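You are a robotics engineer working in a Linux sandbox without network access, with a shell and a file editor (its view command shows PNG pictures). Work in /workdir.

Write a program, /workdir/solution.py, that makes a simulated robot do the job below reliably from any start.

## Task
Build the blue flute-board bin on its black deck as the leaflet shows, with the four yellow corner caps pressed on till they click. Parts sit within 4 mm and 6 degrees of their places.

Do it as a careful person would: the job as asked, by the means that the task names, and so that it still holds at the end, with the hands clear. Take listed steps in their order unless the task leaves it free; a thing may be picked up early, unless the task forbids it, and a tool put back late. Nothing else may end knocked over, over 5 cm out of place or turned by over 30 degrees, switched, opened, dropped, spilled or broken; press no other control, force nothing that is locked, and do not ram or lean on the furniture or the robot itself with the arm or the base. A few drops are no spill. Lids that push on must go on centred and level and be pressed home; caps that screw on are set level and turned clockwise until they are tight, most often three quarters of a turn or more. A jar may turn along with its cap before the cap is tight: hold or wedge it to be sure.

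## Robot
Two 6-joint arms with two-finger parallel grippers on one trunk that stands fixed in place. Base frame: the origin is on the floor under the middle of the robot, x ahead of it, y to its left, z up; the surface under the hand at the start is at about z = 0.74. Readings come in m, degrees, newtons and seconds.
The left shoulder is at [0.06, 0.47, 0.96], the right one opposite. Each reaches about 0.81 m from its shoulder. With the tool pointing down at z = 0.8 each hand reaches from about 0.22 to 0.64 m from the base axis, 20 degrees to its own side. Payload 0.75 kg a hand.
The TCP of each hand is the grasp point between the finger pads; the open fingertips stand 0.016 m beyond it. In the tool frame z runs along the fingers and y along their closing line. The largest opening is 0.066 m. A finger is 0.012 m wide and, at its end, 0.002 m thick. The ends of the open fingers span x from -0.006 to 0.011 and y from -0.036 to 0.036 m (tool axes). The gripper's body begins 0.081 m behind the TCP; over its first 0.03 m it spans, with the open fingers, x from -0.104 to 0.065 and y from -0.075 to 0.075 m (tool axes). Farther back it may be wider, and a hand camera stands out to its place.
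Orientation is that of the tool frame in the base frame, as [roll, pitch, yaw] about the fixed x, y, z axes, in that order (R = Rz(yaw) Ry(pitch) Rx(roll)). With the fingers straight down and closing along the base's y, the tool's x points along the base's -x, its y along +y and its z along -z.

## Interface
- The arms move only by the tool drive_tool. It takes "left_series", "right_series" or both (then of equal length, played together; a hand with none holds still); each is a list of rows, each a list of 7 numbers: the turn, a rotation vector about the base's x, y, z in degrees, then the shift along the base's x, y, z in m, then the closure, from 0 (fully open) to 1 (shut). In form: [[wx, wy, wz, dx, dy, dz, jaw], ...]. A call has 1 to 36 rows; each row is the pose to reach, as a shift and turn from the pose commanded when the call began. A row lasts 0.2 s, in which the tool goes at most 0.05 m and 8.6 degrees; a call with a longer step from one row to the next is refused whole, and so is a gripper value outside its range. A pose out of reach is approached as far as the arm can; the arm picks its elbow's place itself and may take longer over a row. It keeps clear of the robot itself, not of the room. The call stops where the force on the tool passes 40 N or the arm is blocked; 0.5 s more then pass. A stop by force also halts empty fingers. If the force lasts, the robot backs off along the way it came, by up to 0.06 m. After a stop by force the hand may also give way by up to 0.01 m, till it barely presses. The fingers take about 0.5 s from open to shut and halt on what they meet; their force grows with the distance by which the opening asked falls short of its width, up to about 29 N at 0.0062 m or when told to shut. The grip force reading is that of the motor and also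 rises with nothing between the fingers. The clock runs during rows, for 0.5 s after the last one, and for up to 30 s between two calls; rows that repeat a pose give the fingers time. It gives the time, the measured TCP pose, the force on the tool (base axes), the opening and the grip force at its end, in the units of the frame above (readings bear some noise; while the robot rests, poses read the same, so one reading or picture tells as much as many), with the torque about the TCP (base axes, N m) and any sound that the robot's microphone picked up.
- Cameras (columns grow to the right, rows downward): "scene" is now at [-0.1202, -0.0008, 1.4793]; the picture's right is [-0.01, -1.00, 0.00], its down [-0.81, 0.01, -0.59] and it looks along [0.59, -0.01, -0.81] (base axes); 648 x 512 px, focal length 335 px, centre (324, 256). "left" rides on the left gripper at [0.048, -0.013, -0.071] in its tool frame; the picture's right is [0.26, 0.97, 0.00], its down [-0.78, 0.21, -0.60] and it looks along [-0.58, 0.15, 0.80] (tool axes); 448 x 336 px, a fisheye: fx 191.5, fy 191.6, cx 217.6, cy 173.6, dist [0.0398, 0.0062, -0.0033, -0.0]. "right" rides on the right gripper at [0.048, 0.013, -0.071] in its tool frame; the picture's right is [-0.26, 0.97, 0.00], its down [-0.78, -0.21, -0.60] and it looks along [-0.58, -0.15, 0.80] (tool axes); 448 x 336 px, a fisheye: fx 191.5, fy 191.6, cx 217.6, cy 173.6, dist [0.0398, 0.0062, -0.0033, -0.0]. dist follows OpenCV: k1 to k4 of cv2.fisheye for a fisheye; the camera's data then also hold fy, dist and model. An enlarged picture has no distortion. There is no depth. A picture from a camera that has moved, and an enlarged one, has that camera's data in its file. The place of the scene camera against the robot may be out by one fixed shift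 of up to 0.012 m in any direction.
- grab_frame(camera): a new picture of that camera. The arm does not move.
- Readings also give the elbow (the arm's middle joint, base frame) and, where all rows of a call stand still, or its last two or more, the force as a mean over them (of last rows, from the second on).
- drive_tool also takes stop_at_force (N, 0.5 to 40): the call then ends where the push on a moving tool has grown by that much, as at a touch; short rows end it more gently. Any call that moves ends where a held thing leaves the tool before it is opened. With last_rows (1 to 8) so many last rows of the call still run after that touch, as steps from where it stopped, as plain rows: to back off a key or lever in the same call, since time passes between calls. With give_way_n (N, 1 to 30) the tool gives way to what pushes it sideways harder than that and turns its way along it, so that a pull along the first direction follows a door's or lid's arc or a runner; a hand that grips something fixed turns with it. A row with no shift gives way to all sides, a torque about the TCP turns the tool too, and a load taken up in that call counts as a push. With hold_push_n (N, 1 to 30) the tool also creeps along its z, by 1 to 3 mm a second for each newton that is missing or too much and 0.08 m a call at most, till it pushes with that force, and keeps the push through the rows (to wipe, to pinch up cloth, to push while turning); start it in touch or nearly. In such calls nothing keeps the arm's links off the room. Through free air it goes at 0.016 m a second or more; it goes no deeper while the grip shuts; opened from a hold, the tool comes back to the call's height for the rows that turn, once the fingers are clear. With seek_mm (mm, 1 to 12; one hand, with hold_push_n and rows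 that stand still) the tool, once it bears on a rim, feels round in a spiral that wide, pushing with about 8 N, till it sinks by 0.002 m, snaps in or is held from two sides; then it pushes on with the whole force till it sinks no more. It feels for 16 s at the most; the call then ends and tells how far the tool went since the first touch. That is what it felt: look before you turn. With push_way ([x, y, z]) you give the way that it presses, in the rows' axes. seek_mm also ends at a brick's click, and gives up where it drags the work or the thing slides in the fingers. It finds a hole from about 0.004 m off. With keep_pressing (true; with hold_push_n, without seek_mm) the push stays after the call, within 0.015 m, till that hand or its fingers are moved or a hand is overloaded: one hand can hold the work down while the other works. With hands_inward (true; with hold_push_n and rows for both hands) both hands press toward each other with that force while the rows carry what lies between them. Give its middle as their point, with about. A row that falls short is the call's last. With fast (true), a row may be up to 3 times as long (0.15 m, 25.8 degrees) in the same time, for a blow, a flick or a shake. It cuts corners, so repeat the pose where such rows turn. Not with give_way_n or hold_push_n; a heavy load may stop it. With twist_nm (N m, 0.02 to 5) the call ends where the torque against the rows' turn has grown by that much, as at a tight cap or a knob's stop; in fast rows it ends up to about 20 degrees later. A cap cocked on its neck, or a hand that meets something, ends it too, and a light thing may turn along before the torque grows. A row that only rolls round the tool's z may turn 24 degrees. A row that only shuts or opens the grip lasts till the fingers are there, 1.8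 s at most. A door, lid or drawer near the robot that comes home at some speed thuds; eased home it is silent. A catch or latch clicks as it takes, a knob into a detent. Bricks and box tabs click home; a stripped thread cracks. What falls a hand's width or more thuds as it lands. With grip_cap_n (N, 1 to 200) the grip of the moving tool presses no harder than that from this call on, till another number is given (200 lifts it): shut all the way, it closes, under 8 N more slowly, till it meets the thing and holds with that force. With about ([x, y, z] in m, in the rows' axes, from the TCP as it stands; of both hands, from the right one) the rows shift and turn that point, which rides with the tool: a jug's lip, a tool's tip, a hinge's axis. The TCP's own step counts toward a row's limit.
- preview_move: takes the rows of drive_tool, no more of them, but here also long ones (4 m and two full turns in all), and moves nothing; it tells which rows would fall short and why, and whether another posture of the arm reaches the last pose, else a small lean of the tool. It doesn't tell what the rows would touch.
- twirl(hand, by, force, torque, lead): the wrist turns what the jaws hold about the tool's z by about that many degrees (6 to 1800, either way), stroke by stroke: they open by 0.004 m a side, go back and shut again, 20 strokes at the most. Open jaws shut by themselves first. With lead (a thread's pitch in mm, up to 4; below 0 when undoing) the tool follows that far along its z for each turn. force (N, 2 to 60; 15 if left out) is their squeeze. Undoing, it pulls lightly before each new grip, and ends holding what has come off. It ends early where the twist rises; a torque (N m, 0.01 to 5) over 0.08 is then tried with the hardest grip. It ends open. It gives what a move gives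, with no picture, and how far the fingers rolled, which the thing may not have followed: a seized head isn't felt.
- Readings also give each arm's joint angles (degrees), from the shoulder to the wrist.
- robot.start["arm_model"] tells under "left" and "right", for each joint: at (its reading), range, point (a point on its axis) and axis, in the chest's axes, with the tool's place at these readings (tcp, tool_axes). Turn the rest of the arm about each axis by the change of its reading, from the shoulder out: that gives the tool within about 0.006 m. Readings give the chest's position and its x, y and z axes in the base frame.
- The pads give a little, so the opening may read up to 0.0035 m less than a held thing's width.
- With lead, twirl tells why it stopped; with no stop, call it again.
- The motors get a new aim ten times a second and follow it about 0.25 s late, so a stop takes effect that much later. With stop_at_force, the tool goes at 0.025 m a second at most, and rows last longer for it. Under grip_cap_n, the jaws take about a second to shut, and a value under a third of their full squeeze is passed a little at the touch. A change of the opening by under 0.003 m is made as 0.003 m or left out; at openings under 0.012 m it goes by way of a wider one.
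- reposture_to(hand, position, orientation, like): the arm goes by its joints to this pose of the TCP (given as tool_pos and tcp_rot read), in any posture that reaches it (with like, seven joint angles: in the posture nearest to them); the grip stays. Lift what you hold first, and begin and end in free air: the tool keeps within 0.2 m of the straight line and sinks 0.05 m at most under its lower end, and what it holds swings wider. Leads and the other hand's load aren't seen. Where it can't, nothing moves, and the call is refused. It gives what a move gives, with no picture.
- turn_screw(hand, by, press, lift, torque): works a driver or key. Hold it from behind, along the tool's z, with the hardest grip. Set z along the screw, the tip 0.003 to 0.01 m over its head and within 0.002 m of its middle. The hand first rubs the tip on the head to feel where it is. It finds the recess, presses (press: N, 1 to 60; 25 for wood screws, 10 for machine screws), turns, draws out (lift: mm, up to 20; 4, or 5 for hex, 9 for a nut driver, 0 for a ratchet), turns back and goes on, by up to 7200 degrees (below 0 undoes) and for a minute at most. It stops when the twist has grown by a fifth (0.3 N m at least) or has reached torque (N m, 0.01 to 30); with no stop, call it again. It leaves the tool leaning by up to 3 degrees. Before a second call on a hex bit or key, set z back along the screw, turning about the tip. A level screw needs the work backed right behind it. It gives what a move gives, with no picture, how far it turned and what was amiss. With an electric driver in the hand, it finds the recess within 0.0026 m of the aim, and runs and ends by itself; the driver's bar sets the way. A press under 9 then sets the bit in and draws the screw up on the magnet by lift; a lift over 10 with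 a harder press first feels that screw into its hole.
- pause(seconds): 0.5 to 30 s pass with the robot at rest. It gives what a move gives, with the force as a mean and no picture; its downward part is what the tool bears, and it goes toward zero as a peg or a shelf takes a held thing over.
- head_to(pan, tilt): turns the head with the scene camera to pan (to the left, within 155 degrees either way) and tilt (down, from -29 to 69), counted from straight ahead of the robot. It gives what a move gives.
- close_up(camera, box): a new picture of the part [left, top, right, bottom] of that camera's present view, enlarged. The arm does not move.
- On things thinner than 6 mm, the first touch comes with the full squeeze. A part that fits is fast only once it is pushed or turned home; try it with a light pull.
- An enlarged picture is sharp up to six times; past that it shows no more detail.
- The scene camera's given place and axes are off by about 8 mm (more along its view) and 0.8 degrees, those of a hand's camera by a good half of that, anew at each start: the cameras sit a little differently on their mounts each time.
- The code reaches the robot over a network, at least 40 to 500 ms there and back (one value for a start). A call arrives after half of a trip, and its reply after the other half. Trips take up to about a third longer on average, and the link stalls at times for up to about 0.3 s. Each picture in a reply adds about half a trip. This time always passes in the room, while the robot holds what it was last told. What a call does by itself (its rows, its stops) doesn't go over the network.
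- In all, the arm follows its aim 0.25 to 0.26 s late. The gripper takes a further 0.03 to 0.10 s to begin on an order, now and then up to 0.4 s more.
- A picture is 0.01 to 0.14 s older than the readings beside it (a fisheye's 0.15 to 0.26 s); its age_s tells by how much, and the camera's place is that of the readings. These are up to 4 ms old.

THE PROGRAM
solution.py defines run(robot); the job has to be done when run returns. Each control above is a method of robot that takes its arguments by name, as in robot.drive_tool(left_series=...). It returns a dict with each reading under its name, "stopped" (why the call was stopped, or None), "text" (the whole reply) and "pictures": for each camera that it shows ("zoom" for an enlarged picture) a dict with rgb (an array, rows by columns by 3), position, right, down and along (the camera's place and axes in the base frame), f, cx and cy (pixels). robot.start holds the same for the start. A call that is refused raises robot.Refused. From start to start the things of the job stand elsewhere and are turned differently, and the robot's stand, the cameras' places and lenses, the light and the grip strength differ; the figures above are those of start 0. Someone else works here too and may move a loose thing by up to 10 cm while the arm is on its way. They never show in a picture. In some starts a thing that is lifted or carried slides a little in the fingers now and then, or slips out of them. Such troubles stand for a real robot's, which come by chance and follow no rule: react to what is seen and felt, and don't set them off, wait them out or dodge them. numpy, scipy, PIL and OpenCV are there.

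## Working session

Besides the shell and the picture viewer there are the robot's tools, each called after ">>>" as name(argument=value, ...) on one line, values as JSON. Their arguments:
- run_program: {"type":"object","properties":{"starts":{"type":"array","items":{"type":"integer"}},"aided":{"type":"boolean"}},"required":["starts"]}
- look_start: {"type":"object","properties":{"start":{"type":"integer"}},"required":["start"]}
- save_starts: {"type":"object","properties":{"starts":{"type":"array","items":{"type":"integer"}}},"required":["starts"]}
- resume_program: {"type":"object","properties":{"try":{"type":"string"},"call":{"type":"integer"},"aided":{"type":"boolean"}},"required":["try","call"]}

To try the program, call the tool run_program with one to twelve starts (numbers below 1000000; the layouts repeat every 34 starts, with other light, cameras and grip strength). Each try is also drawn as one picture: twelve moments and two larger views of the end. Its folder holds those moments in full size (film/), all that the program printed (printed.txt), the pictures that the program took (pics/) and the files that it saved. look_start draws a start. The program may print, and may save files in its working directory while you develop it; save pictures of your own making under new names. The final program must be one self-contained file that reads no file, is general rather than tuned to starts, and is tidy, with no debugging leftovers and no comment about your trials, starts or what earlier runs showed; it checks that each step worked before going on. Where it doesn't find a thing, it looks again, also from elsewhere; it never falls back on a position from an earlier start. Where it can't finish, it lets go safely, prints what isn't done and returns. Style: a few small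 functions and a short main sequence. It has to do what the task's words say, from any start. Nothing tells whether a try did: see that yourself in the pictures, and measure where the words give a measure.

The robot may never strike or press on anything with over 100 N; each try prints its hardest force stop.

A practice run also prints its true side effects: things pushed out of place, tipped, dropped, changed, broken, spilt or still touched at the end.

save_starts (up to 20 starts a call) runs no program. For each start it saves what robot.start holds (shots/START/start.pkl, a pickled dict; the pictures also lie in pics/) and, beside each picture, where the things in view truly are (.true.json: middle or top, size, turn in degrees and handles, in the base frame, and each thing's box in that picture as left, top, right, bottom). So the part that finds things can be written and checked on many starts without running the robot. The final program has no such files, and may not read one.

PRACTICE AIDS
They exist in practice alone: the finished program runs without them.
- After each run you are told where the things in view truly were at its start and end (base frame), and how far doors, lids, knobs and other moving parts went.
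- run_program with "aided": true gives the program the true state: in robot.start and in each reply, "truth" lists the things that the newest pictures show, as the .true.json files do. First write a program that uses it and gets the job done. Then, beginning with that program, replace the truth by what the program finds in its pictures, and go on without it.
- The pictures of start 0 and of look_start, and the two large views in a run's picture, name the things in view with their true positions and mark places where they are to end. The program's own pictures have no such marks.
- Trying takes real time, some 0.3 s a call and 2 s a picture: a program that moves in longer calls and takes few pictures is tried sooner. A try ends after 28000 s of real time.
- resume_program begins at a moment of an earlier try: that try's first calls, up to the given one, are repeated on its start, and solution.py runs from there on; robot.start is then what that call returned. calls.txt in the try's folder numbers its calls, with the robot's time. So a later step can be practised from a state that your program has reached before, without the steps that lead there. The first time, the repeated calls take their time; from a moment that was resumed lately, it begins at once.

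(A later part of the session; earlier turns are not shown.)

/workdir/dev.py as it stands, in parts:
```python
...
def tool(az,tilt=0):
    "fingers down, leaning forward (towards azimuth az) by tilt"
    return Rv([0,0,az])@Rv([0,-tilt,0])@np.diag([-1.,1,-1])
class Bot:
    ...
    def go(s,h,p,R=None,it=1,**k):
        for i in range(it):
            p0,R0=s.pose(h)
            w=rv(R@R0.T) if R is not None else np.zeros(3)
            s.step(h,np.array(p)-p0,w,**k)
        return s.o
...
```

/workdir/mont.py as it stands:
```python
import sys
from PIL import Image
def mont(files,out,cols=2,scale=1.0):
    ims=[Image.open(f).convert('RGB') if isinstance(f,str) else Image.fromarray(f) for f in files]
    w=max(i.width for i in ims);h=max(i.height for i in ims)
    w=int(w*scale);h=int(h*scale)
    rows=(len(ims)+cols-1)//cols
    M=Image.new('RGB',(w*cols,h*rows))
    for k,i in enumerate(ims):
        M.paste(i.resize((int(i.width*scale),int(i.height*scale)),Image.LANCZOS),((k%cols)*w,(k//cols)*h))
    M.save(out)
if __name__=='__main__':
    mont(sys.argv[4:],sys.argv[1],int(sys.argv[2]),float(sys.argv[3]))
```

```bash
cd /workdir; cat > vis0.py <<'EOF'
import numpy as np, cv2, json, itertools
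from scipy.spatial import ConvexHull
from scipy.spatial.transform import Rotation as Rot
from PIL import Image
MM=1e-3
def Rv(w): return Rot.from_rotvec(w,degrees=True).as_matrix()
def rv(R): return Rot.from_matrix(R).as_rotvec(degrees=True)
def pose(p=(0,0,0),R=None):
    T=np.eye(4); T[:3,3]=p
    if R is not None: T[:3,:3]=R
    return T
inv=np.linalg.inv
def app(T,P): return np.asarray(P)@T[:3,:3].T+T[:3,3]
def box(x,y,z): return np.array(list(itertools.product(x,y,z)),float)*MM
def lathe(prof,n=24):
    a=np.arange(n)*2*np.pi/n
    return np.array([[r*np.cos(t),r*np.sin(t),z] for r,z in prof for t in a])*MM
def facets(P):
    h=ConvexHull(P); eq=h.equations; segs=[]
    for i,(tri,nb) in enumerate(zip(h.simplices,h.neighbors)):
        for k,j in enumerate(nb):
            if j>i and eq[i,:3]@eq[j,:3]<0.9999:
                a,b=sorted(np.delete(tri,k)); segs.append([P[a],P[b],eq[i,:3],eq[j,:3]])
    return np.unique(eq.round(7),axis=0),segs
class Shape:
    def __init__(s,pieces,step=0.002):
        s.pieces=pieces; F=[facets(p) for p in pieces]; s.planes=[f[0] for f in F]; rows=[]; e=0
        for k,(pl,segs) in enumerate(F):
            for a,b,n1,n2 in segs:
                L=np.linalg.norm(b-a); n=max(1,round(L/step)); e+=1
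                for t in (np.arange(n)+.5)/n: rows.append([*(a+(b-a)*t),*((b-a)/L),*n1,*n2,e,k])
        A=np.array(rows); p,n1,n2=A[:,:3],A[:,6:9],A[:,9:12]; keep=np.ones(len(A),bool)
        for k,pl in enumerate(s.planes):
            for q in (n1-n2*.5,n2-n1*.5):
                keep&=~(((p+q*2e-4)@pl[:,:3].T+pl[:,3]).max(1)<0)|(A[:,13]==k)
        A=A[keep]; s.p,s.t,s.n1,s.n2,s.edge,s.piece=A[:,:3],A[:,3:6],A[:,6:9],A[:,9:12],A[:,12].astype(int),A[:,13].astype(int)
    def hides(s,eye,P):
        out=np.zeros(len(P),bool); d=P-eye; L=np.linalg.norm(d,axis=1)
        for pl in s.planes:
            a=pl[:,:3]@eye+pl[:,3]+5e-5; b=d@pl[:,:3].T
            with np.errstate(divide='ignore',invalid='ignore'): t=-a/b
            lo=np.where(b<0,t,0).max(1); hi=np.minimum(np.where(b>0,t,1).min(1),1-3e-4/L)
            out|=lo<hi
        return out
class Pic:
    def __init__(s,d):
        s.d=d; s.rgb=d['rgb']; s.T=pose(d['position'],Rot.from_matrix(np.array([d['right'],d['down'],d['along']]).T).as_matrix())
        s.f=np.array([d['f'],d.get('fy',d['f'])]); s.c=np.array([d['cx'],d['cy']])-0.5; s.dist=d.get('dist')
        s.img=cv2.GaussianBlur(np.sqrt(s.rgb.astype(np.float32)+4)*10,(0,0),0.7)
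    def px(s,Q):
        if s.dist is None: return Q[...,:2]/np.maximum(Q[...,2:],1e-3)*s.f+s.c
        r=np.linalg.norm(Q[...,:2],axis=-1,keepdims=True)+1e-12; th=np.arctan2(r,Q[...,2:])
        return Q[...,:2]/r*th*np.polyval([*s.dist[::-1],1],th*th)*s.f+s.c
def load(f):
    d=json.load(open(f+'.json')); d['rgb']=np.array(Image.open(f+'.png').convert('RGB')); return Pic(d)
def visible(pic,Tc,shape,Tb,others=()):
    eye=app(inv(Tb),Tc[:3,3]); v=eye-shape.p
    f1=(v*shape.n1).sum(1)>0; f2=(v*shape.n2).sum(1)>0
    ok=(f1^f2)|(f1&((shape.n1*shape.n2).sum(1)<0.9))
    Q=app(inv(Tc)@Tb,shape.p); u=pic.px(Q); H,W=pic.rgb.shape[:2]
    ok&=(Q[:,2]>0.01)&(u>4).all(1)&(u<[W-5,H-5]).all(1)
    i=np.flatnonzero(ok); i=i[~shape.hides(eye,shape.p[i])]
    for sh,T in others: i=i[~sh.hides(app(inv(T),Tc[:3,3]),app(inv(T)@Tb,shape.p[i]))]
    return i
def measure(pic,Tc,shape,Tb,i,w):
    "nearest strong edge along the normal; returns the target pixel and normal"
    M=inv(Tc)@Tb; u=pic.px(app(M,shape.p[i])); t=pic.px(app(M,shape.p[i]+shape.t[i]*1e-4))-u
    t/=np.linalg.norm(t,axis=1,keepdims=True); n=t[:,::-1]*[1,-1]
    s=np.arange(-w-1,w+1.01,0.5); prof=0
    for k in (-2,-1,0,1,2):
        g=(u[:,None]+n[:,None]*s[:,None]+t[:,None]*k).astype(np.float32)
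        prof=prof+cv2.remap(pic.img,g[...,0],g[...,1],cv2.INTER_CUBIC,borderMode=cv2.BORDER_REPLICATE)/5
    G=np.linalg.norm(prof[:,2:]-prof[:,:-2],axis=2); s=s[1:-1]
    pk=(G[:,1:-1]>=G[:,:-2])&(G[:,1:-1]>G[:,2:])
    sc=pk*np.minimum(G[:,1:-1],12)*np.exp(-0.5*(s[1:-1]/(0.6*w))**2); j=sc.argmax(1)+1; r=np.arange(len(i))
    a,b,c=G[r,j-1],G[r,j],G[r,j+1]; off=s[j]+0.25*(a-c)/np.minimum(a-2*b+c,-1e-6)
    wt=np.clip((b-2)/6,0,1)*(sc.max(1)>0)
    return u+n*np.clip(off,-w,w)[:,None],n,wt
def nudge(T,x): return pose(T[:3,3]+x[:3]*MM,Rv(x[3:])@T[:3,:3])
def draw(pic,Tc,items,scale=2):
    im=cv2.resize(pic.rgb,None,fx=scale,fy=scale,interpolation=cv2.INTER_CUBIC)
    im=(255*(im/255.)**0.7).astype(np.uint8)
    for k,(sh,T) in enumerate(items):
        i=visible(pic,Tc,sh,T,[o for j,o in enumerate(items) if j!=k])
        for u in pic.px(app(inv(Tc)@T,sh.p[i])): cv2.circle(im,tuple(((u+.5)*scale*16-8).astype(int)),12,(255,0,0),-1,cv2.LINE_AA,4)
    return im
def deck_shape(a=100,b=70,so=14.5,si=10.5,H=28,fl=6,sw=4,sh=28,cx=3.5,cw=5.5,cl=42,ch=28,sh2=28):
    P=[box((-a-so,a+so),(-b-so,b+so),(0,fl))]
    for sx in (1,-1):
        P+=[box((-a,a),(sx*(b-sw),sx*(b+sw)),(0,sh))*1, box((sx*(a-sw),sx*(a+sw)),(-b,b),(0,sh2))]
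        P[-2][:,0]*=(a-si)/a; P[-1][:,1]*=(b-si)/b
        for sy in (1,-1):
            o=np.array([sx*a,sy*b,0])*MM
            for s in (1,-1): P+=[o+box((-so,so),(s*si,s*so),(0,H)),o+box((s*si,s*so),(-so,so),(0,H))]
            P.append(box((sx*cx,sx*cw),(sy*cl,sy*(b-sw)),(0,ch)))
    return Shape(P)
EOF
cat > cal1.py <<'EOF'
from vis0 import *
from scipy.optimize import least_squares
from mont import mont
d='runs/006_start2/pics/'
names=['006_zoom','015_zoom','022_zoom','029_zoom','036_zoom','045_zoom','052_zoom','059_zoom']
pics=[load(d+n) for n in names]
Tb=pose([0.449,0.019,0.74],Rv([0,0,85]))
sh=deck_shape()
mont([draw(p,p.T,[(sh,Tb)],1) for p in pics],'v/a.png',3,0.9)
EOF
python3 cal1.py
```

```text
(no output)
```

View /workdir/v/a.png

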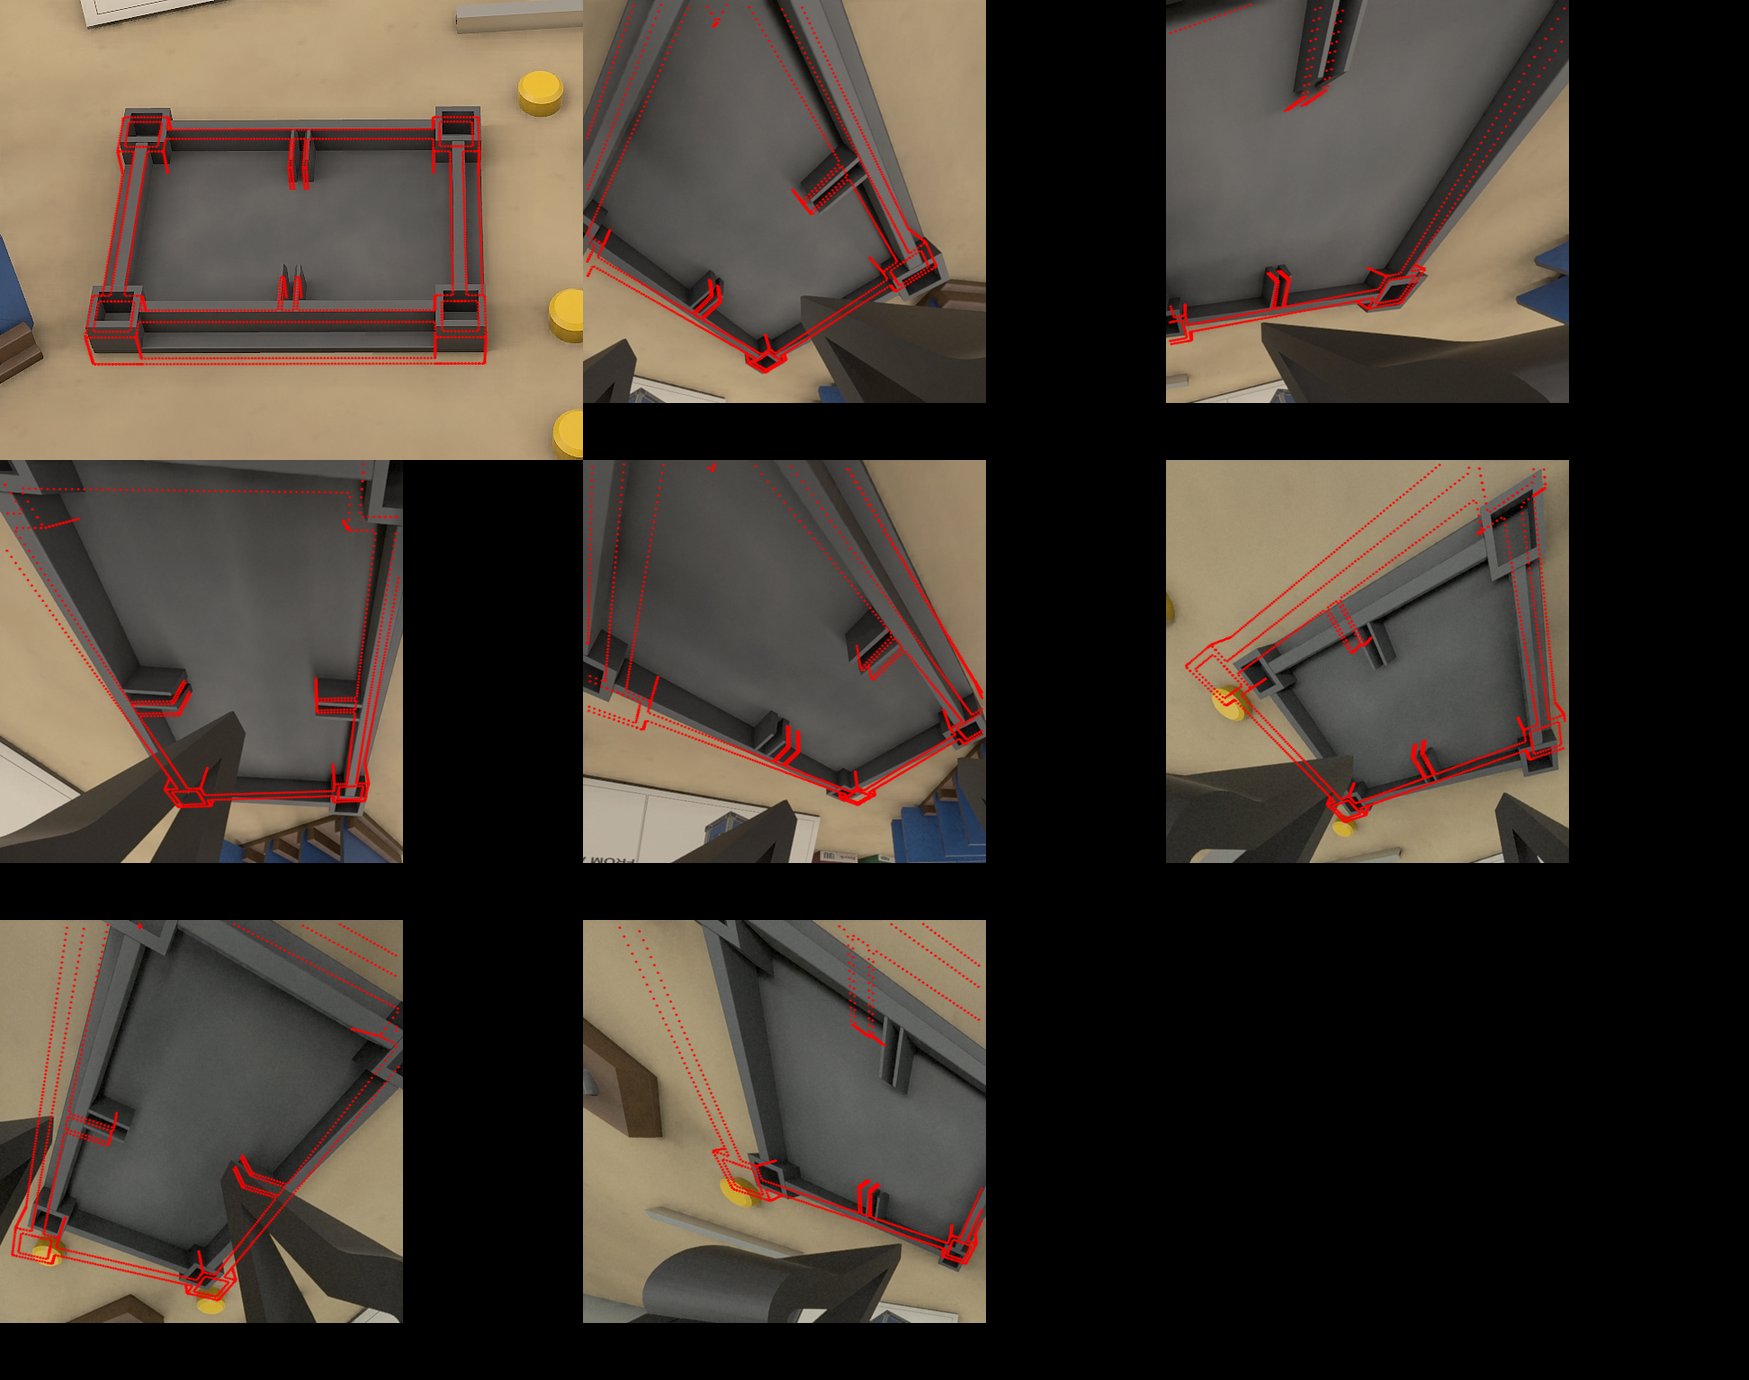

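```bash
cd /workdir; cat >> vis0.py <<'EOF'
def classmap(pic,kind):
    f=cv2.GaussianBlur(pic.rgb.astype(np.float32),(0,0),1)+6; q=np.log(f[...,0]/f[...,2]); v=f[...,1]
    r=lambda x,a,b: np.clip((x-a)/(b-a),0,1)
    if kind=='black': return r(q,0.4,0.25)*r(q,-0.5,-0.3)*r(v,130,100)
    if kind=='grey': return r(q,0.42,0.27)*r(q,-0.5,-0.3)*r(v,45,65)
    if kind=='blue': return r(q,-0.2,-0.5)
    if kind=='yellow': return r(q,0.95,1.3)
def outline(pic,Tc,shape,Tb,i,gap=0.002):
    "samples on the outer outline, with the outward direction"
    eye=app(inv(Tb),Tc[:3,3]); v=shape.p[i]-eye; o=np.cross(v,shape.t[i]); o/=np.linalg.norm(o,axis=1,keepdims=True)
    o*=np.sign((o*(shape.n1[i]+shape.n2[i])).sum(1))[:,None]
    k=~shape.hides(eye,shape.p[i]+o*gap+v*3)
    return i[k],o[k]
def measure_region(pic,P,Tc,shape,Tb,i,o,w):
    M=inv(Tc)@Tb; u=pic.px(app(M,shape.p[i])); t=pic.px(app(M,shape.p[i]+shape.t[i]*1e-4))-u
    t/=np.linalg.norm(t,axis=1,keepdims=True); n=t[:,::-1]*[1,-1]
    n*=np.sign(((pic.px(app(M,shape.p[i]+o*1e-4))-u)*n).sum(1))[:,None]
    L=5; s=np.arange(-w-L,w+L+1); g=(u[:,None]+n[:,None]*s[:,None]).astype(np.float32)
    pr=cv2.remap(P,g[...,0],g[...,1],cv2.INTER_LINEAR,borderMode=cv2.BORDER_REPLICATE); c=np.cumsum(pr,1)
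    G=(2*c[:,L:-L]-c[:,:-2*L]-c[:,2*L:])/L; s=s[L:-L]+.5
    j=(G*np.exp(-0.5*(s/w)**2)).argmax(1); b=G[np.arange(len(i)),j]
    return u+n*s[j][:,None],n,np.clip((b-.2)/.4,0,1)
def fit_cam(pic,Tc,shape,Tb,kind,ws=(50,40,30,20,10),fine=(5,4,3,2,2),sig=(10,4)):
    T0=Tc; P=classmap(pic,kind); x=np.zeros(6)
    for k,w in enumerate((*ws,*fine)):
        Tc=nudge(T0,x); i=visible(pic,Tc,shape,Tb)
        if k<len(ws): i,o=outline(pic,Tc,shape,Tb,i); m,n,wt=measure_region(pic,P,Tc,shape,Tb,i,o,w)
        else: m,n,wt=measure(pic,Tc,shape,Tb,i,w)
        f=lambda x:((pic.px(app(inv(nudge(T0,x))@Tb,shape.p[i]))-m)*n).sum(1)
        for it in range(4):
            r=f(x); J=np.stack([(f(x+e*.01)-r)/.01 for e in np.eye(6)],1); s=w/4 if k<len(ws) else w/6
            W=wt/(1+(r/s)**2)/s**2*0.1; Pi=np.diag(1/np.repeat(sig,3)**2.)
            x=x-np.linalg.solve(J.T@(J*W[:,None])+Pi,J.T@(W*r)+Pi@x)
    r=f(x); return nudge(T0,x),x,(wt*(abs(r)<0.7)).mean()
EOF
cat > cal1.py <<'EOF'
from vis0 import *
from mont import mont
import pickle
d='runs/006_start2/pics/'
names=['006_zoom','015_zoom','022_zoom','029_zoom','036_zoom','045_zoom','052_zoom','059_zoom']
pics=[load(d+n) for n in names]
Tb=pose([0.449,0.019,0.74],Rv([0,0,85]))
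par=dict(a=100,b=70,so=14.5,si=10.5,H=28,fl=6,sw=4,sh=27,cx=3.5,cw=5.5,cl=42,ch=26,sh2=26)
sh=deck_shape(**par); Ts=[]
for p in pics:
    T,x,q=fit_cam(p,p.T,sh,Tb,'black'); Ts.append(T); print(np.round(x,1),round(q,2))
pickle.dump(Ts,open('v/Ts.pkl','wb'))
mont([draw(p,T,[(sh,Tb)],1.5) for p,T in zip(pics,Ts)][:6],'v/a.png',3,0.7)
EOF
python3 cal1.py
```

```text
[ -3.  -12.8  -6.9   0.8   0.    0.4] 0.76
[-0.4  7.  -7.4 -2.2 -3.6  2.7] 0.61
[ -2.8   2.7 -11.1  -1.7  -4.3   3. ] 0.68
[ 1.2  4.9 -5.7 -2.  -2.8  3. ] 0.44
[-1.7  9.3 -6.7 -1.7 -3.5  3.7] 0.62
[-3.1 14.7 17.1 -4.2  4.9  3.4] 0.67
[ 1.1 16.9 14.4 -3.8  4.9  3.7] 0.56
[-4.6  6.7 18.8 -3.9  4.2  4. ] 0.64
```

View /workdir/v/a.png

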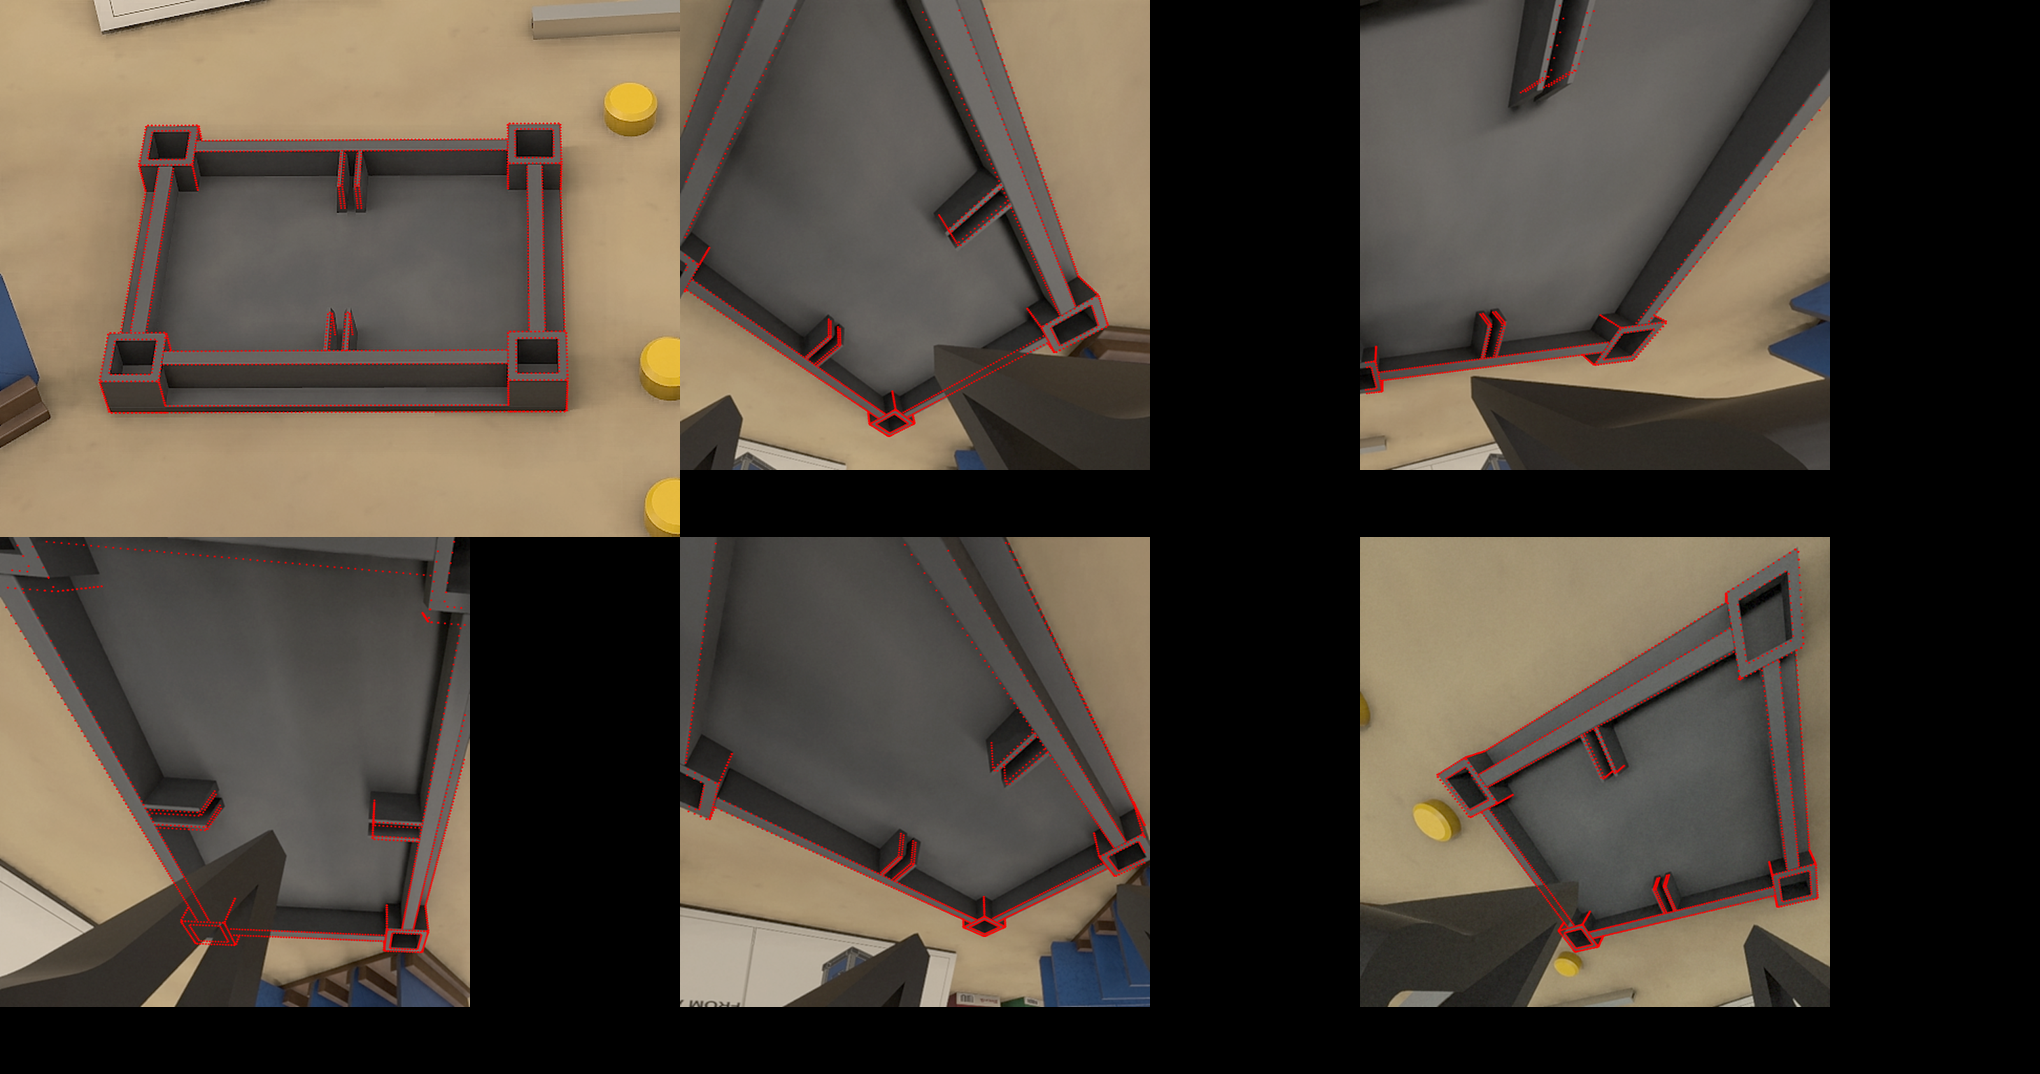

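```bash
cd /workdir; cat > dimfit.py <<'EOF'
from vis0 import *
def dimfit(pics,Ts,Tbs,pieces,fixed,ws=(6,5,4,3,3,2,2,2),others=None,tie=False):
    "every distinct |coordinate| is a parameter"
    def key(ax,v): return (0 if tie and ax<2 else ax,round(abs(v)*1e3,2))
    keys=sorted({key(ax,v) for P in pieces for ax in range(3) for v in P[:,ax]}); val={k:k[1] for k in keys}
    for w in ws:
        cur=[np.array([[np.sign(v)*val[key(ax,v)]*MM for ax,v in enumerate(p)] for p in P]) for P in pieces]
        sh=Shape(cur); N=6*len(pics)+len(keys); H=np.zeros((N,N)); g=np.zeros(N); qs=[]
        for c,(pic,Tc,Tb) in enumerate(zip(pics,Ts,Tbs)):
            i=visible(pic,Tc,sh,Tb,others[c] if others else ()); m,n,wt=measure(pic,Tc,sh,Tb,i,w); P=sh.p[i]
            f=lambda T,P:((pic.px(app(inv(T)@Tb,P))-m)*n).sum(1)
            r=f(Tc,P); J=np.zeros((len(i),N))
            for k,e in enumerate(np.eye(6)): J[:,6*c+k]=(f(nudge(Tc,e*.01),P)-r)/.01
            for ax in range(3):
                d=(f(Tc,P+np.eye(3)[ax]*1e-5)-r)/.01*np.sign(P[:,ax])
                for k,K in enumerate(keys):
                    if K[0]==key(ax,0)[0]: J[:,6*len(pics)+k]+=d*(abs(abs(P[:,ax])*1e3-val[K])<1e-4)
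            W=wt/(1+(r/(w/4))**2); H+=J.T@(J*W[:,None]); g+=J.T@(W*r); qs.append(round((wt*(abs(r)<.5)).mean(),2))
        pr=np.r_[np.full(6*len(pics),.1),[1e8 if k in fixed else 2 for k in keys]]
        x=-np.linalg.solve(H+np.diag(pr),g); C=np.sqrt(np.diag(inv(H+np.diag(pr))))
        for c in range(len(pics)): Ts[c]=nudge(Ts[c],x[6*c:6*c+6])
        for k,K in enumerate(keys): val[K]+=x[6*len(pics)+k]
    print(qs); print('  '.join('%s%g->%.2f(%.2f)'%('xyz'[K[0]],K[1],val[K],C[6*len(pics)+k]) for k,K in enumerate(keys)))
    return sh
EOF
cat > cal1.py <<'EOF'
from dimfit import *
from mont import mont
import pickle
d='runs/006_start2/pics/'
names=['006_zoom','015_zoom','022_zoom','029_zoom','036_zoom','045_zoom','052_zoom','059_zoom']
pics=[load(d+n) for n in names]
Tb=pose([0.449,0.019,0.74],Rv([0,0,85]))
par=dict(a=100,b=70,so=14.5,si=10.5,H=28,fl=5,sw=4,sh=26.5,cx=4.5,cw=6.5,cl=40,ch=24,sh2=25)
sh=deck_shape(**par); Ts=[]
for p in pics:
    T,x,q=fit_cam(p,p.T,sh,Tb,'black'); Ts.append(T)
Tb1=pose([0.426,0.118,0.74],Rv([0,0,-37])); p=load('runs/003_start1/pics/008_zoom'); pics.append(p); Ts.append(fit_cam(p,p.T,sh,Tb1,'black')[0])
sh=dimfit(pics,Ts,[Tb]*8+[Tb1],sh.pieces,[(0,114.5),(2,28.0)],ws=(8,8,6,6,5,5,4,4,3,3,2,2,2))
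pickle.dump(Ts,open('v/Ts.pkl','wb'))
for p,T in zip(pics,Ts): print(np.round((T[:3,3]-p.T[:3,3])*1e3,1),np.round(rv(T[:3,:3]@p.T[:3,:3].T),2))
mont([draw(pics[k],Ts[k],[(sh,Tb)],1.5) for k in (1,2,3,7)],'v/a.png',2,0.8)
EOF
python3 cal1.py
```

```text
[np.float32(0.84), np.float32(0.77), np.float32(0.77), np.float32(0.63), np.float32(0.8), np.float32(0.79), np.float32(0.7), np.float32(0.8), np.float32(0.85)]
x4.5->5.16(0.03)  x6.5->5.17(0.03)  x85.5->85.56(0.03)  x89.5->90.02(0.04)  x96->96.30(0.03)  x104->103.91(0.03)  x110.5->110.15(0.05)  x114.5->114.50(0.00)  y40->39.34(0.06)  y55.5->55.43(0.03)  y59.5->60.02(0.05)  y66->66.24(0.03)  y74->73.87(0.04)  y80.5->80.09(0.06)  y84.5->84.43(0.03)  z0->0.00(0.71)  z5->5.33(0.08)  z24->26.02(0.07)  z25->27.48(0.06)  z26.5->27.34(0.05)  z28->28.00(0.00)
[ -3.4 -12.7  -6.6] [ 0.79 -0.02  0.4 ]
[ 0.5  6.8 -7.3] [-2.17 -3.45  2.82]
[  1.6  -0.4 -10. ] [-0.89 -2.88  3.42]
[-0.7  7.9 -6.5] [-2.16 -3.65  3.04]
[-1.3  8.4 -6. ] [-1.62 -3.39  3.78]
[-1.7 15.1 17.6] [-4.29  5.17  3.36]
[ 2.9 17.6 14.8] [-3.97  5.4   3.66]
[-2.1  8.  19.1] [-4.26  4.84  3.88]
[4.8 3.1 1.4] [ 0.24 -0.23  0.44]
```

View /workdir/v/a.png

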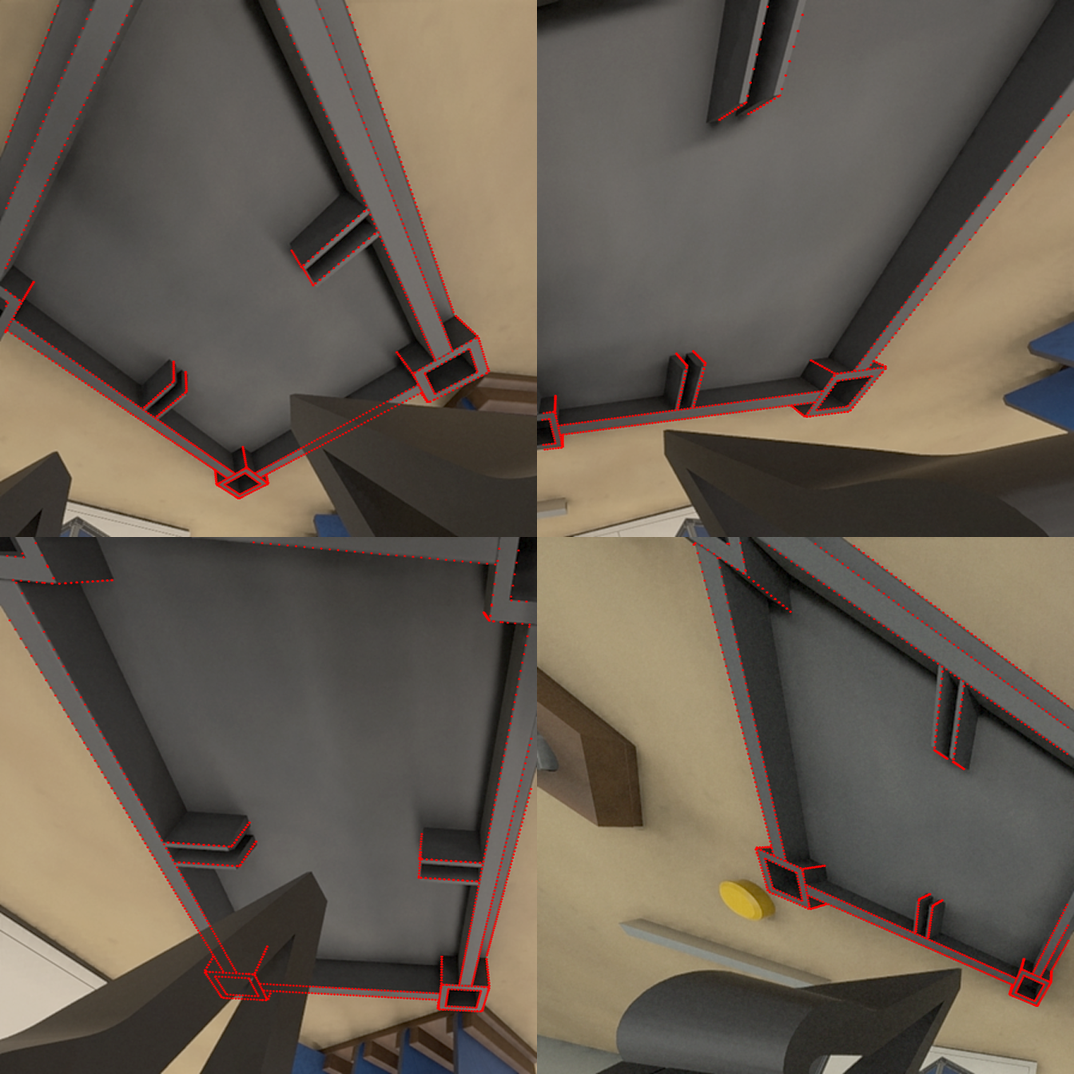

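```bash
cd /workdir; cat > cal2.py <<'EOF'
from dimfit import *
from mont import mont
def post_pieces(h=10,g=2.5,d=5,z0=22.5,z1=111,ft=9.7):
    P=[box((-h,d),(-h,d),(z0,z1)),box((-h,h),(-h,-g),(z0,z1)),box((-h,-g),(-h,h),(z0,z1)),box((g,h),(g,h),(z0,z1)),box((-ft,ft),(-ft,ft),(0,z0))]
    return P
peg=lathe([(4,111),(4,118),(2.8,121)])
d='runs/006_start2/pics/'
sh=Shape(post_pieces()+[peg],step=0.001)
# second post of the stand: grooves away from the robot and to the left
Tb=pose([0.454,-0.272,0.746],Rv([0,0,-29]))
Tb0=pose([0.48,-0.224,0.746],Rv([0,0,-119]))
L=[(d+'084_zoom',Tb),(d+'088_zoom',Tb),(d+'007_zoom',Tb),('runs/004_start2/pics/073_zoom',Tb),('runs/004_start2/pics/079_zoom',Tb),('runs/004_start2/pics/072_zoom',Tb0),(d+'007_zoom',Tb0)]
pics=[load(f) for f,_ in L]; Tbs=[T for _,T in L]; Ts=[]
for p,Tb in zip(pics,Tbs):
    T0=nudge(p.T,np.array([0,5,-7,-2,-3.4,3]) if p.rgb.shape[1]==448 else np.array([ -3.4,-12.7,-6.6,0.79,-0.02,0.4 ]))
    T,x,q=fit_cam(p,T0,sh,Tb,'grey',ws=(40,30,20,10,6) if p.rgb.shape[1]==448 else (10,6),sig=(5,2)); Ts.append(T); print(x.round(1),q)
sh2=dimfit(pics,Ts,Tbs,post_pieces(),[(0,10.0),(2,111.),(2,0.)],tie=True,others=[[(Shape([peg]),T)] for T in Tbs],ws=(4,4,3,3,2,2))
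mont([draw(p,T,[(sh2,Tb),(Shape([peg],.0005),Tb)],1.5) for p,T,Tb in zip(pics,Ts,Tbs)][:6],'v/a.png',3,0.7)
EOF
python3 cal2.py
```

```text
[-2.5 -4.3 -4.1 -0.9  0.7  1. ] 0.6831414
[-2.8 -3.6 -3.  -0.6  0.8  0.6] 0.68725866
[-0.2  4.1 -8.8 -0.2 -0.3 -0.4] 0.8254179
[-2.2 -3.4 -3.1 -0.9  0.7  0.1] 0.83337224
[-4.2  3.   1.5 -1.   0.3  0.2] 0.7034409
[-3.8 -4.1 -3.  -0.8  0.3 -0. ] 0.74225956
[-3.6  2.8 -8.1 -0.1 -0.4 -0.3] 0.86021554
[np.float32(0.63), np.float32(0.74), np.float32(0.85), np.float32(0.96), np.float32(0.83), np.float32(0.75), np.float32(0.87)]
x2.5->2.33(0.02)  x5->4.58(0.06)  x9.7->9.77(0.04)  x10->10.00(0.00)  z0->0.00(0.00)  z22.5->21.26(0.22)  z111->111.00(0.00)
```

View /workdir/v/a.png

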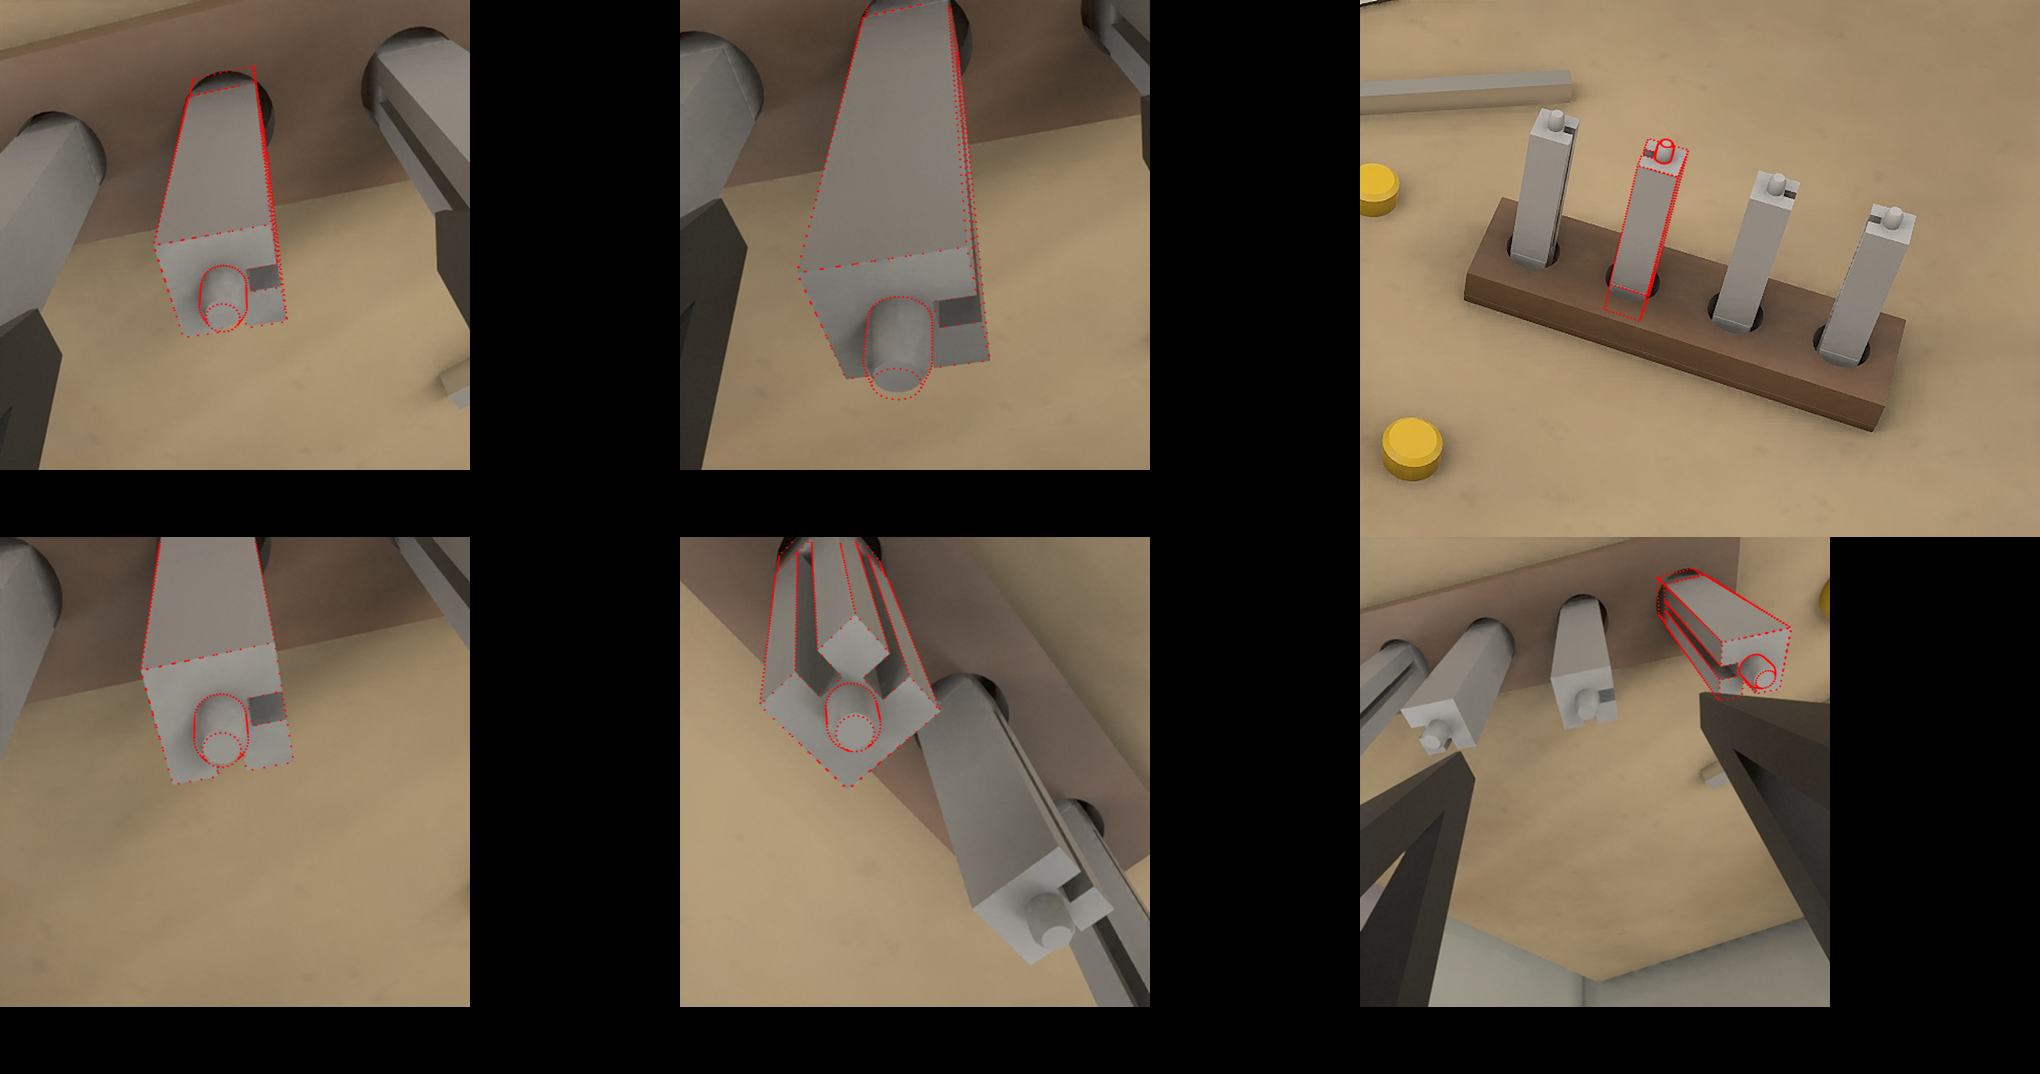

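```bash
cd /workdir; cat > solution.py <<'EOF'
import sys,os,time,pickle
sys.path.insert(0,'/workdir')
from dev import *
def run(robot):
    b=Bot(robot); rng=np.random.default_rng(0); L=[]
    h='right'; cp,_=b.pose(h); cR=tool(0)
    def step(d,w,tag,pic=True,**k):
        nonlocal cp,cR
        b.step(h,d,w,**k); cp=cp+d; cR=Rv(w)@cR
        rec(tag,pic)
    def rec(tag,pic=True):
        o={k:v for k,v in b.o.items() if k not in('pictures','truth','text')}
        p=robot.close_up(camera=h,box=[110,5,320,215])['pictures']['zoom'] if pic else None
        L.append(dict(tag=tag,cp=cp,cR=cR,o=o,pic=p))
    b.go('left',[0.25,0.5,1.1])
    P=np.array([0.42,-0.04,0.90]); R=tool(55,10)
    step(P-cp,rv(R@cR.T),'go')
    for i in range(4):
        b.o=robot.pause(seconds=1+i); rec('pause')
    for i in range(30):
        d=P+rng.normal(0,0.005,3)-cp; w=rv(Rv(rng.normal(0,1,3))@R@cR.T)
        step(d,w,'rand',n=2,hold=1)
    for ax in range(3):
        for sg in (1,-1,-1,1):
            for i in range(3):
                step(np.eye(3)[ax]*sg*0.005,np.zeros(3),'ax%d'%ax,n=1,hold=1)
    pickle.dump((robot.start['arm_model'],L),open('L.pkl','wb'))
EOF
cat > kin0.py <<'EOF'
from vis0 import *
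class Kin:
    def __init__(s,m):
        k=[0,1,3,4,5,6]; s.q0=np.array(m['at'])[k]; s.pt=np.array(m['point'])[k]+[0,0,0.96]; s.ax=np.array(m['axis'])[k]; s.ax/=np.linalg.norm(s.ax,axis=1)[:,None]
        s.T0=pose(np.array(m['tcp'])+[0,0,.96],Rot.from_matrix(np.array(m['tool_axes']).T).as_matrix()); s.rng=np.array(m['range'])[k]
    def fk(s,q):
        T=np.eye(4); pts=[];axs=[]
        for a,p,d in zip(s.ax,s.pt,q-s.q0):
            pts.append(app(T,p)); axs.append(T[:3,:3]@a); R=Rv(a*d); T=T@pose(p-R@p,R)
        T=T@s.T0; axs=np.array(axs)
        return T,np.c_[np.cross(axs,T[:3,3]-pts)*np.pi/180*1e3,axs].T
    def ik(s,T,q):
        q=np.array(q,float)
        for i in range(20):
            F,J=s.fk(q); e=np.r_[(T[:3,3]-F[:3,3])*1e3,rv(T[:3,:3]@F[:3,:3].T)]; q+=np.linalg.solve(J,e)
        return q
def RPY(r): return Rot.from_euler('xyz',r,degrees=True).as_matrix()
DECK=deck_shape(a=100,b=70,so=14.5,si=10.1,H=28,fl=5.3,sw=3.85,sh=27.45,cx=3.6,cw=5.2,cl=39.4,ch=26,sh2=27.45)
EOF
cat > an1.py <<'EOF'
from kin0 import *
import pickle,sys
np.set_printoptions(linewidth=200,suppress=True,precision=2)
am,L=pickle.load(open(sys.argv[1]+'/L.pkl','rb')); K=Kin(am['right']); Tb=pose([0.449,0.019,0.74],Rv([0,0,85])); E=None; out=[]
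for l in L:
    o=l['o']; qj=np.array(o['right_joint angles'])[[0,1,3,4,5,6]]; T=pose(o['right_tool_pos'],RPY(o['right_tcp_rot']))
    q=K.ik(T,qj); qc=K.ik(pose(l['cp'],l['cR']),q); J=K.fk(q)[1]
    tau=J.T@np.r_[np.array(o['right_ft_force'])*1e-3*180/np.pi,o['right_moment']]
    p=Pic(l['pic'])
    T0=nudge(p.T,np.array([0,5,-7,-2,-3.4,3])) if E is None else E@p.T
    Tc,x,qq=fit_cam(p,T0,DECK,Tb,'black',ws=(30,20,10),fine=(5,4,3,2,2,2),sig=(5,2)); E=Tc@inv(p.T)
    tcp=(E@T)[:3,3]-T[:3,3]
    out.append(np.r_[qc-q,tau,tcp*1e3,rv(E[:3,:3]),q])
    print(l['tag'][:4],'dq',qc-q,'tau',tau,'true-read',tcp*1e3,rv(E[:3,:3]),round(float(qq),2))
np.save('v/an1.npy',out)
EOF
```

```text
(no output)
```

>>> run_program(starts=[2])

```text
start 2: the program ran to its end; ended at 94 s after 143 calls; force stops 0; side effects: none; picture: runs/008_start2/film.png
truly, at the start (base frame, m): bin deck middle [0.449, 0.019, 0.754], turned 85.0 degrees; grooved corner post middle [0.48, -0.224, 0.806], turned -119.0 degrees; grooved corner post middle [0.454, -0.272, 0.806], turned -29.0 degrees; grooved corner post middle [0.427, -0.32, 0.806], turned -119.0 degrees; grooved corner post middle [0.4, -0.368, 0.806], turned -29.0 degrees; long bin wall middle [0.485, 0.31, 0.791], turned -58.0 degrees; edge channel middle [0.621, -0.188, 0.748], turned -91.0 degrees; long bin wall middle [0.527, 0.337, 0.791], turned -58.0 degrees; edge channel middle [0.241, -0.347, 0.748], turned 97.0 degrees; short bin wall middle [0.358, 0.23, 0.793], turned -58.0 degrees; short bin wall middle [0.401, 0.256, 0.793], turned -58.0 degrees; short bin wall middle [0.443, 0.283, 0.793], turned -58.0 degrees; corner cap middle [0.548, -0.147, 0.748], turned -173.0 degrees; corner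 cap middle [0.225, -0.071, 0.748], turned -163.0 degrees; corner cap middle [0.289, -0.131, 0.748], turned 161.0 degrees; corner cap middle [0.37, -0.141, 0.748], turned -24.0 degrees
truly, at the end (base frame, m): bin deck middle [0.449, 0.019, 0.754], turned 85.0 degrees; grooved corner post middle [0.48, -0.224, 0.806], turned -119.0 degrees; grooved corner post middle [0.454, -0.272, 0.806], turned -29.0 degrees; grooved corner post middle [0.427, -0.32, 0.806], turned -119.0 degrees; grooved corner post middle [0.4, -0.368, 0.806], turned -29.0 degrees; long bin wall middle [0.485, 0.31, 0.791], turned -58.0 degrees; edge channel middle [0.621, -0.188, 0.748], turned -91.0 degrees; long bin wall middle [0.527, 0.337, 0.791], turned -58.0 degrees; edge channel middle [0.241, -0.347, 0.748], turned 97.0 degrees; short bin wall middle [0.358, 0.23, 0.793], turned -58.0 degrees; short bin wall middle [0.401, 0.256, 0.793], turned -58.0 degrees; short bin wall middle [0.443, 0.283, 0.793], turned -58.0 degrees; corner cap middle [0.548, -0.147, 0.748], turned -173.0 degrees; corner cap middle [0.225, -0.071, 0.748], turned -163.0 degrees; corner cap middle [0.289, -0.131, 0.748], turned 161.0 degrees; corner cap middle [0.37, -0.141, 0.748], turned -24.0 degrees
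```

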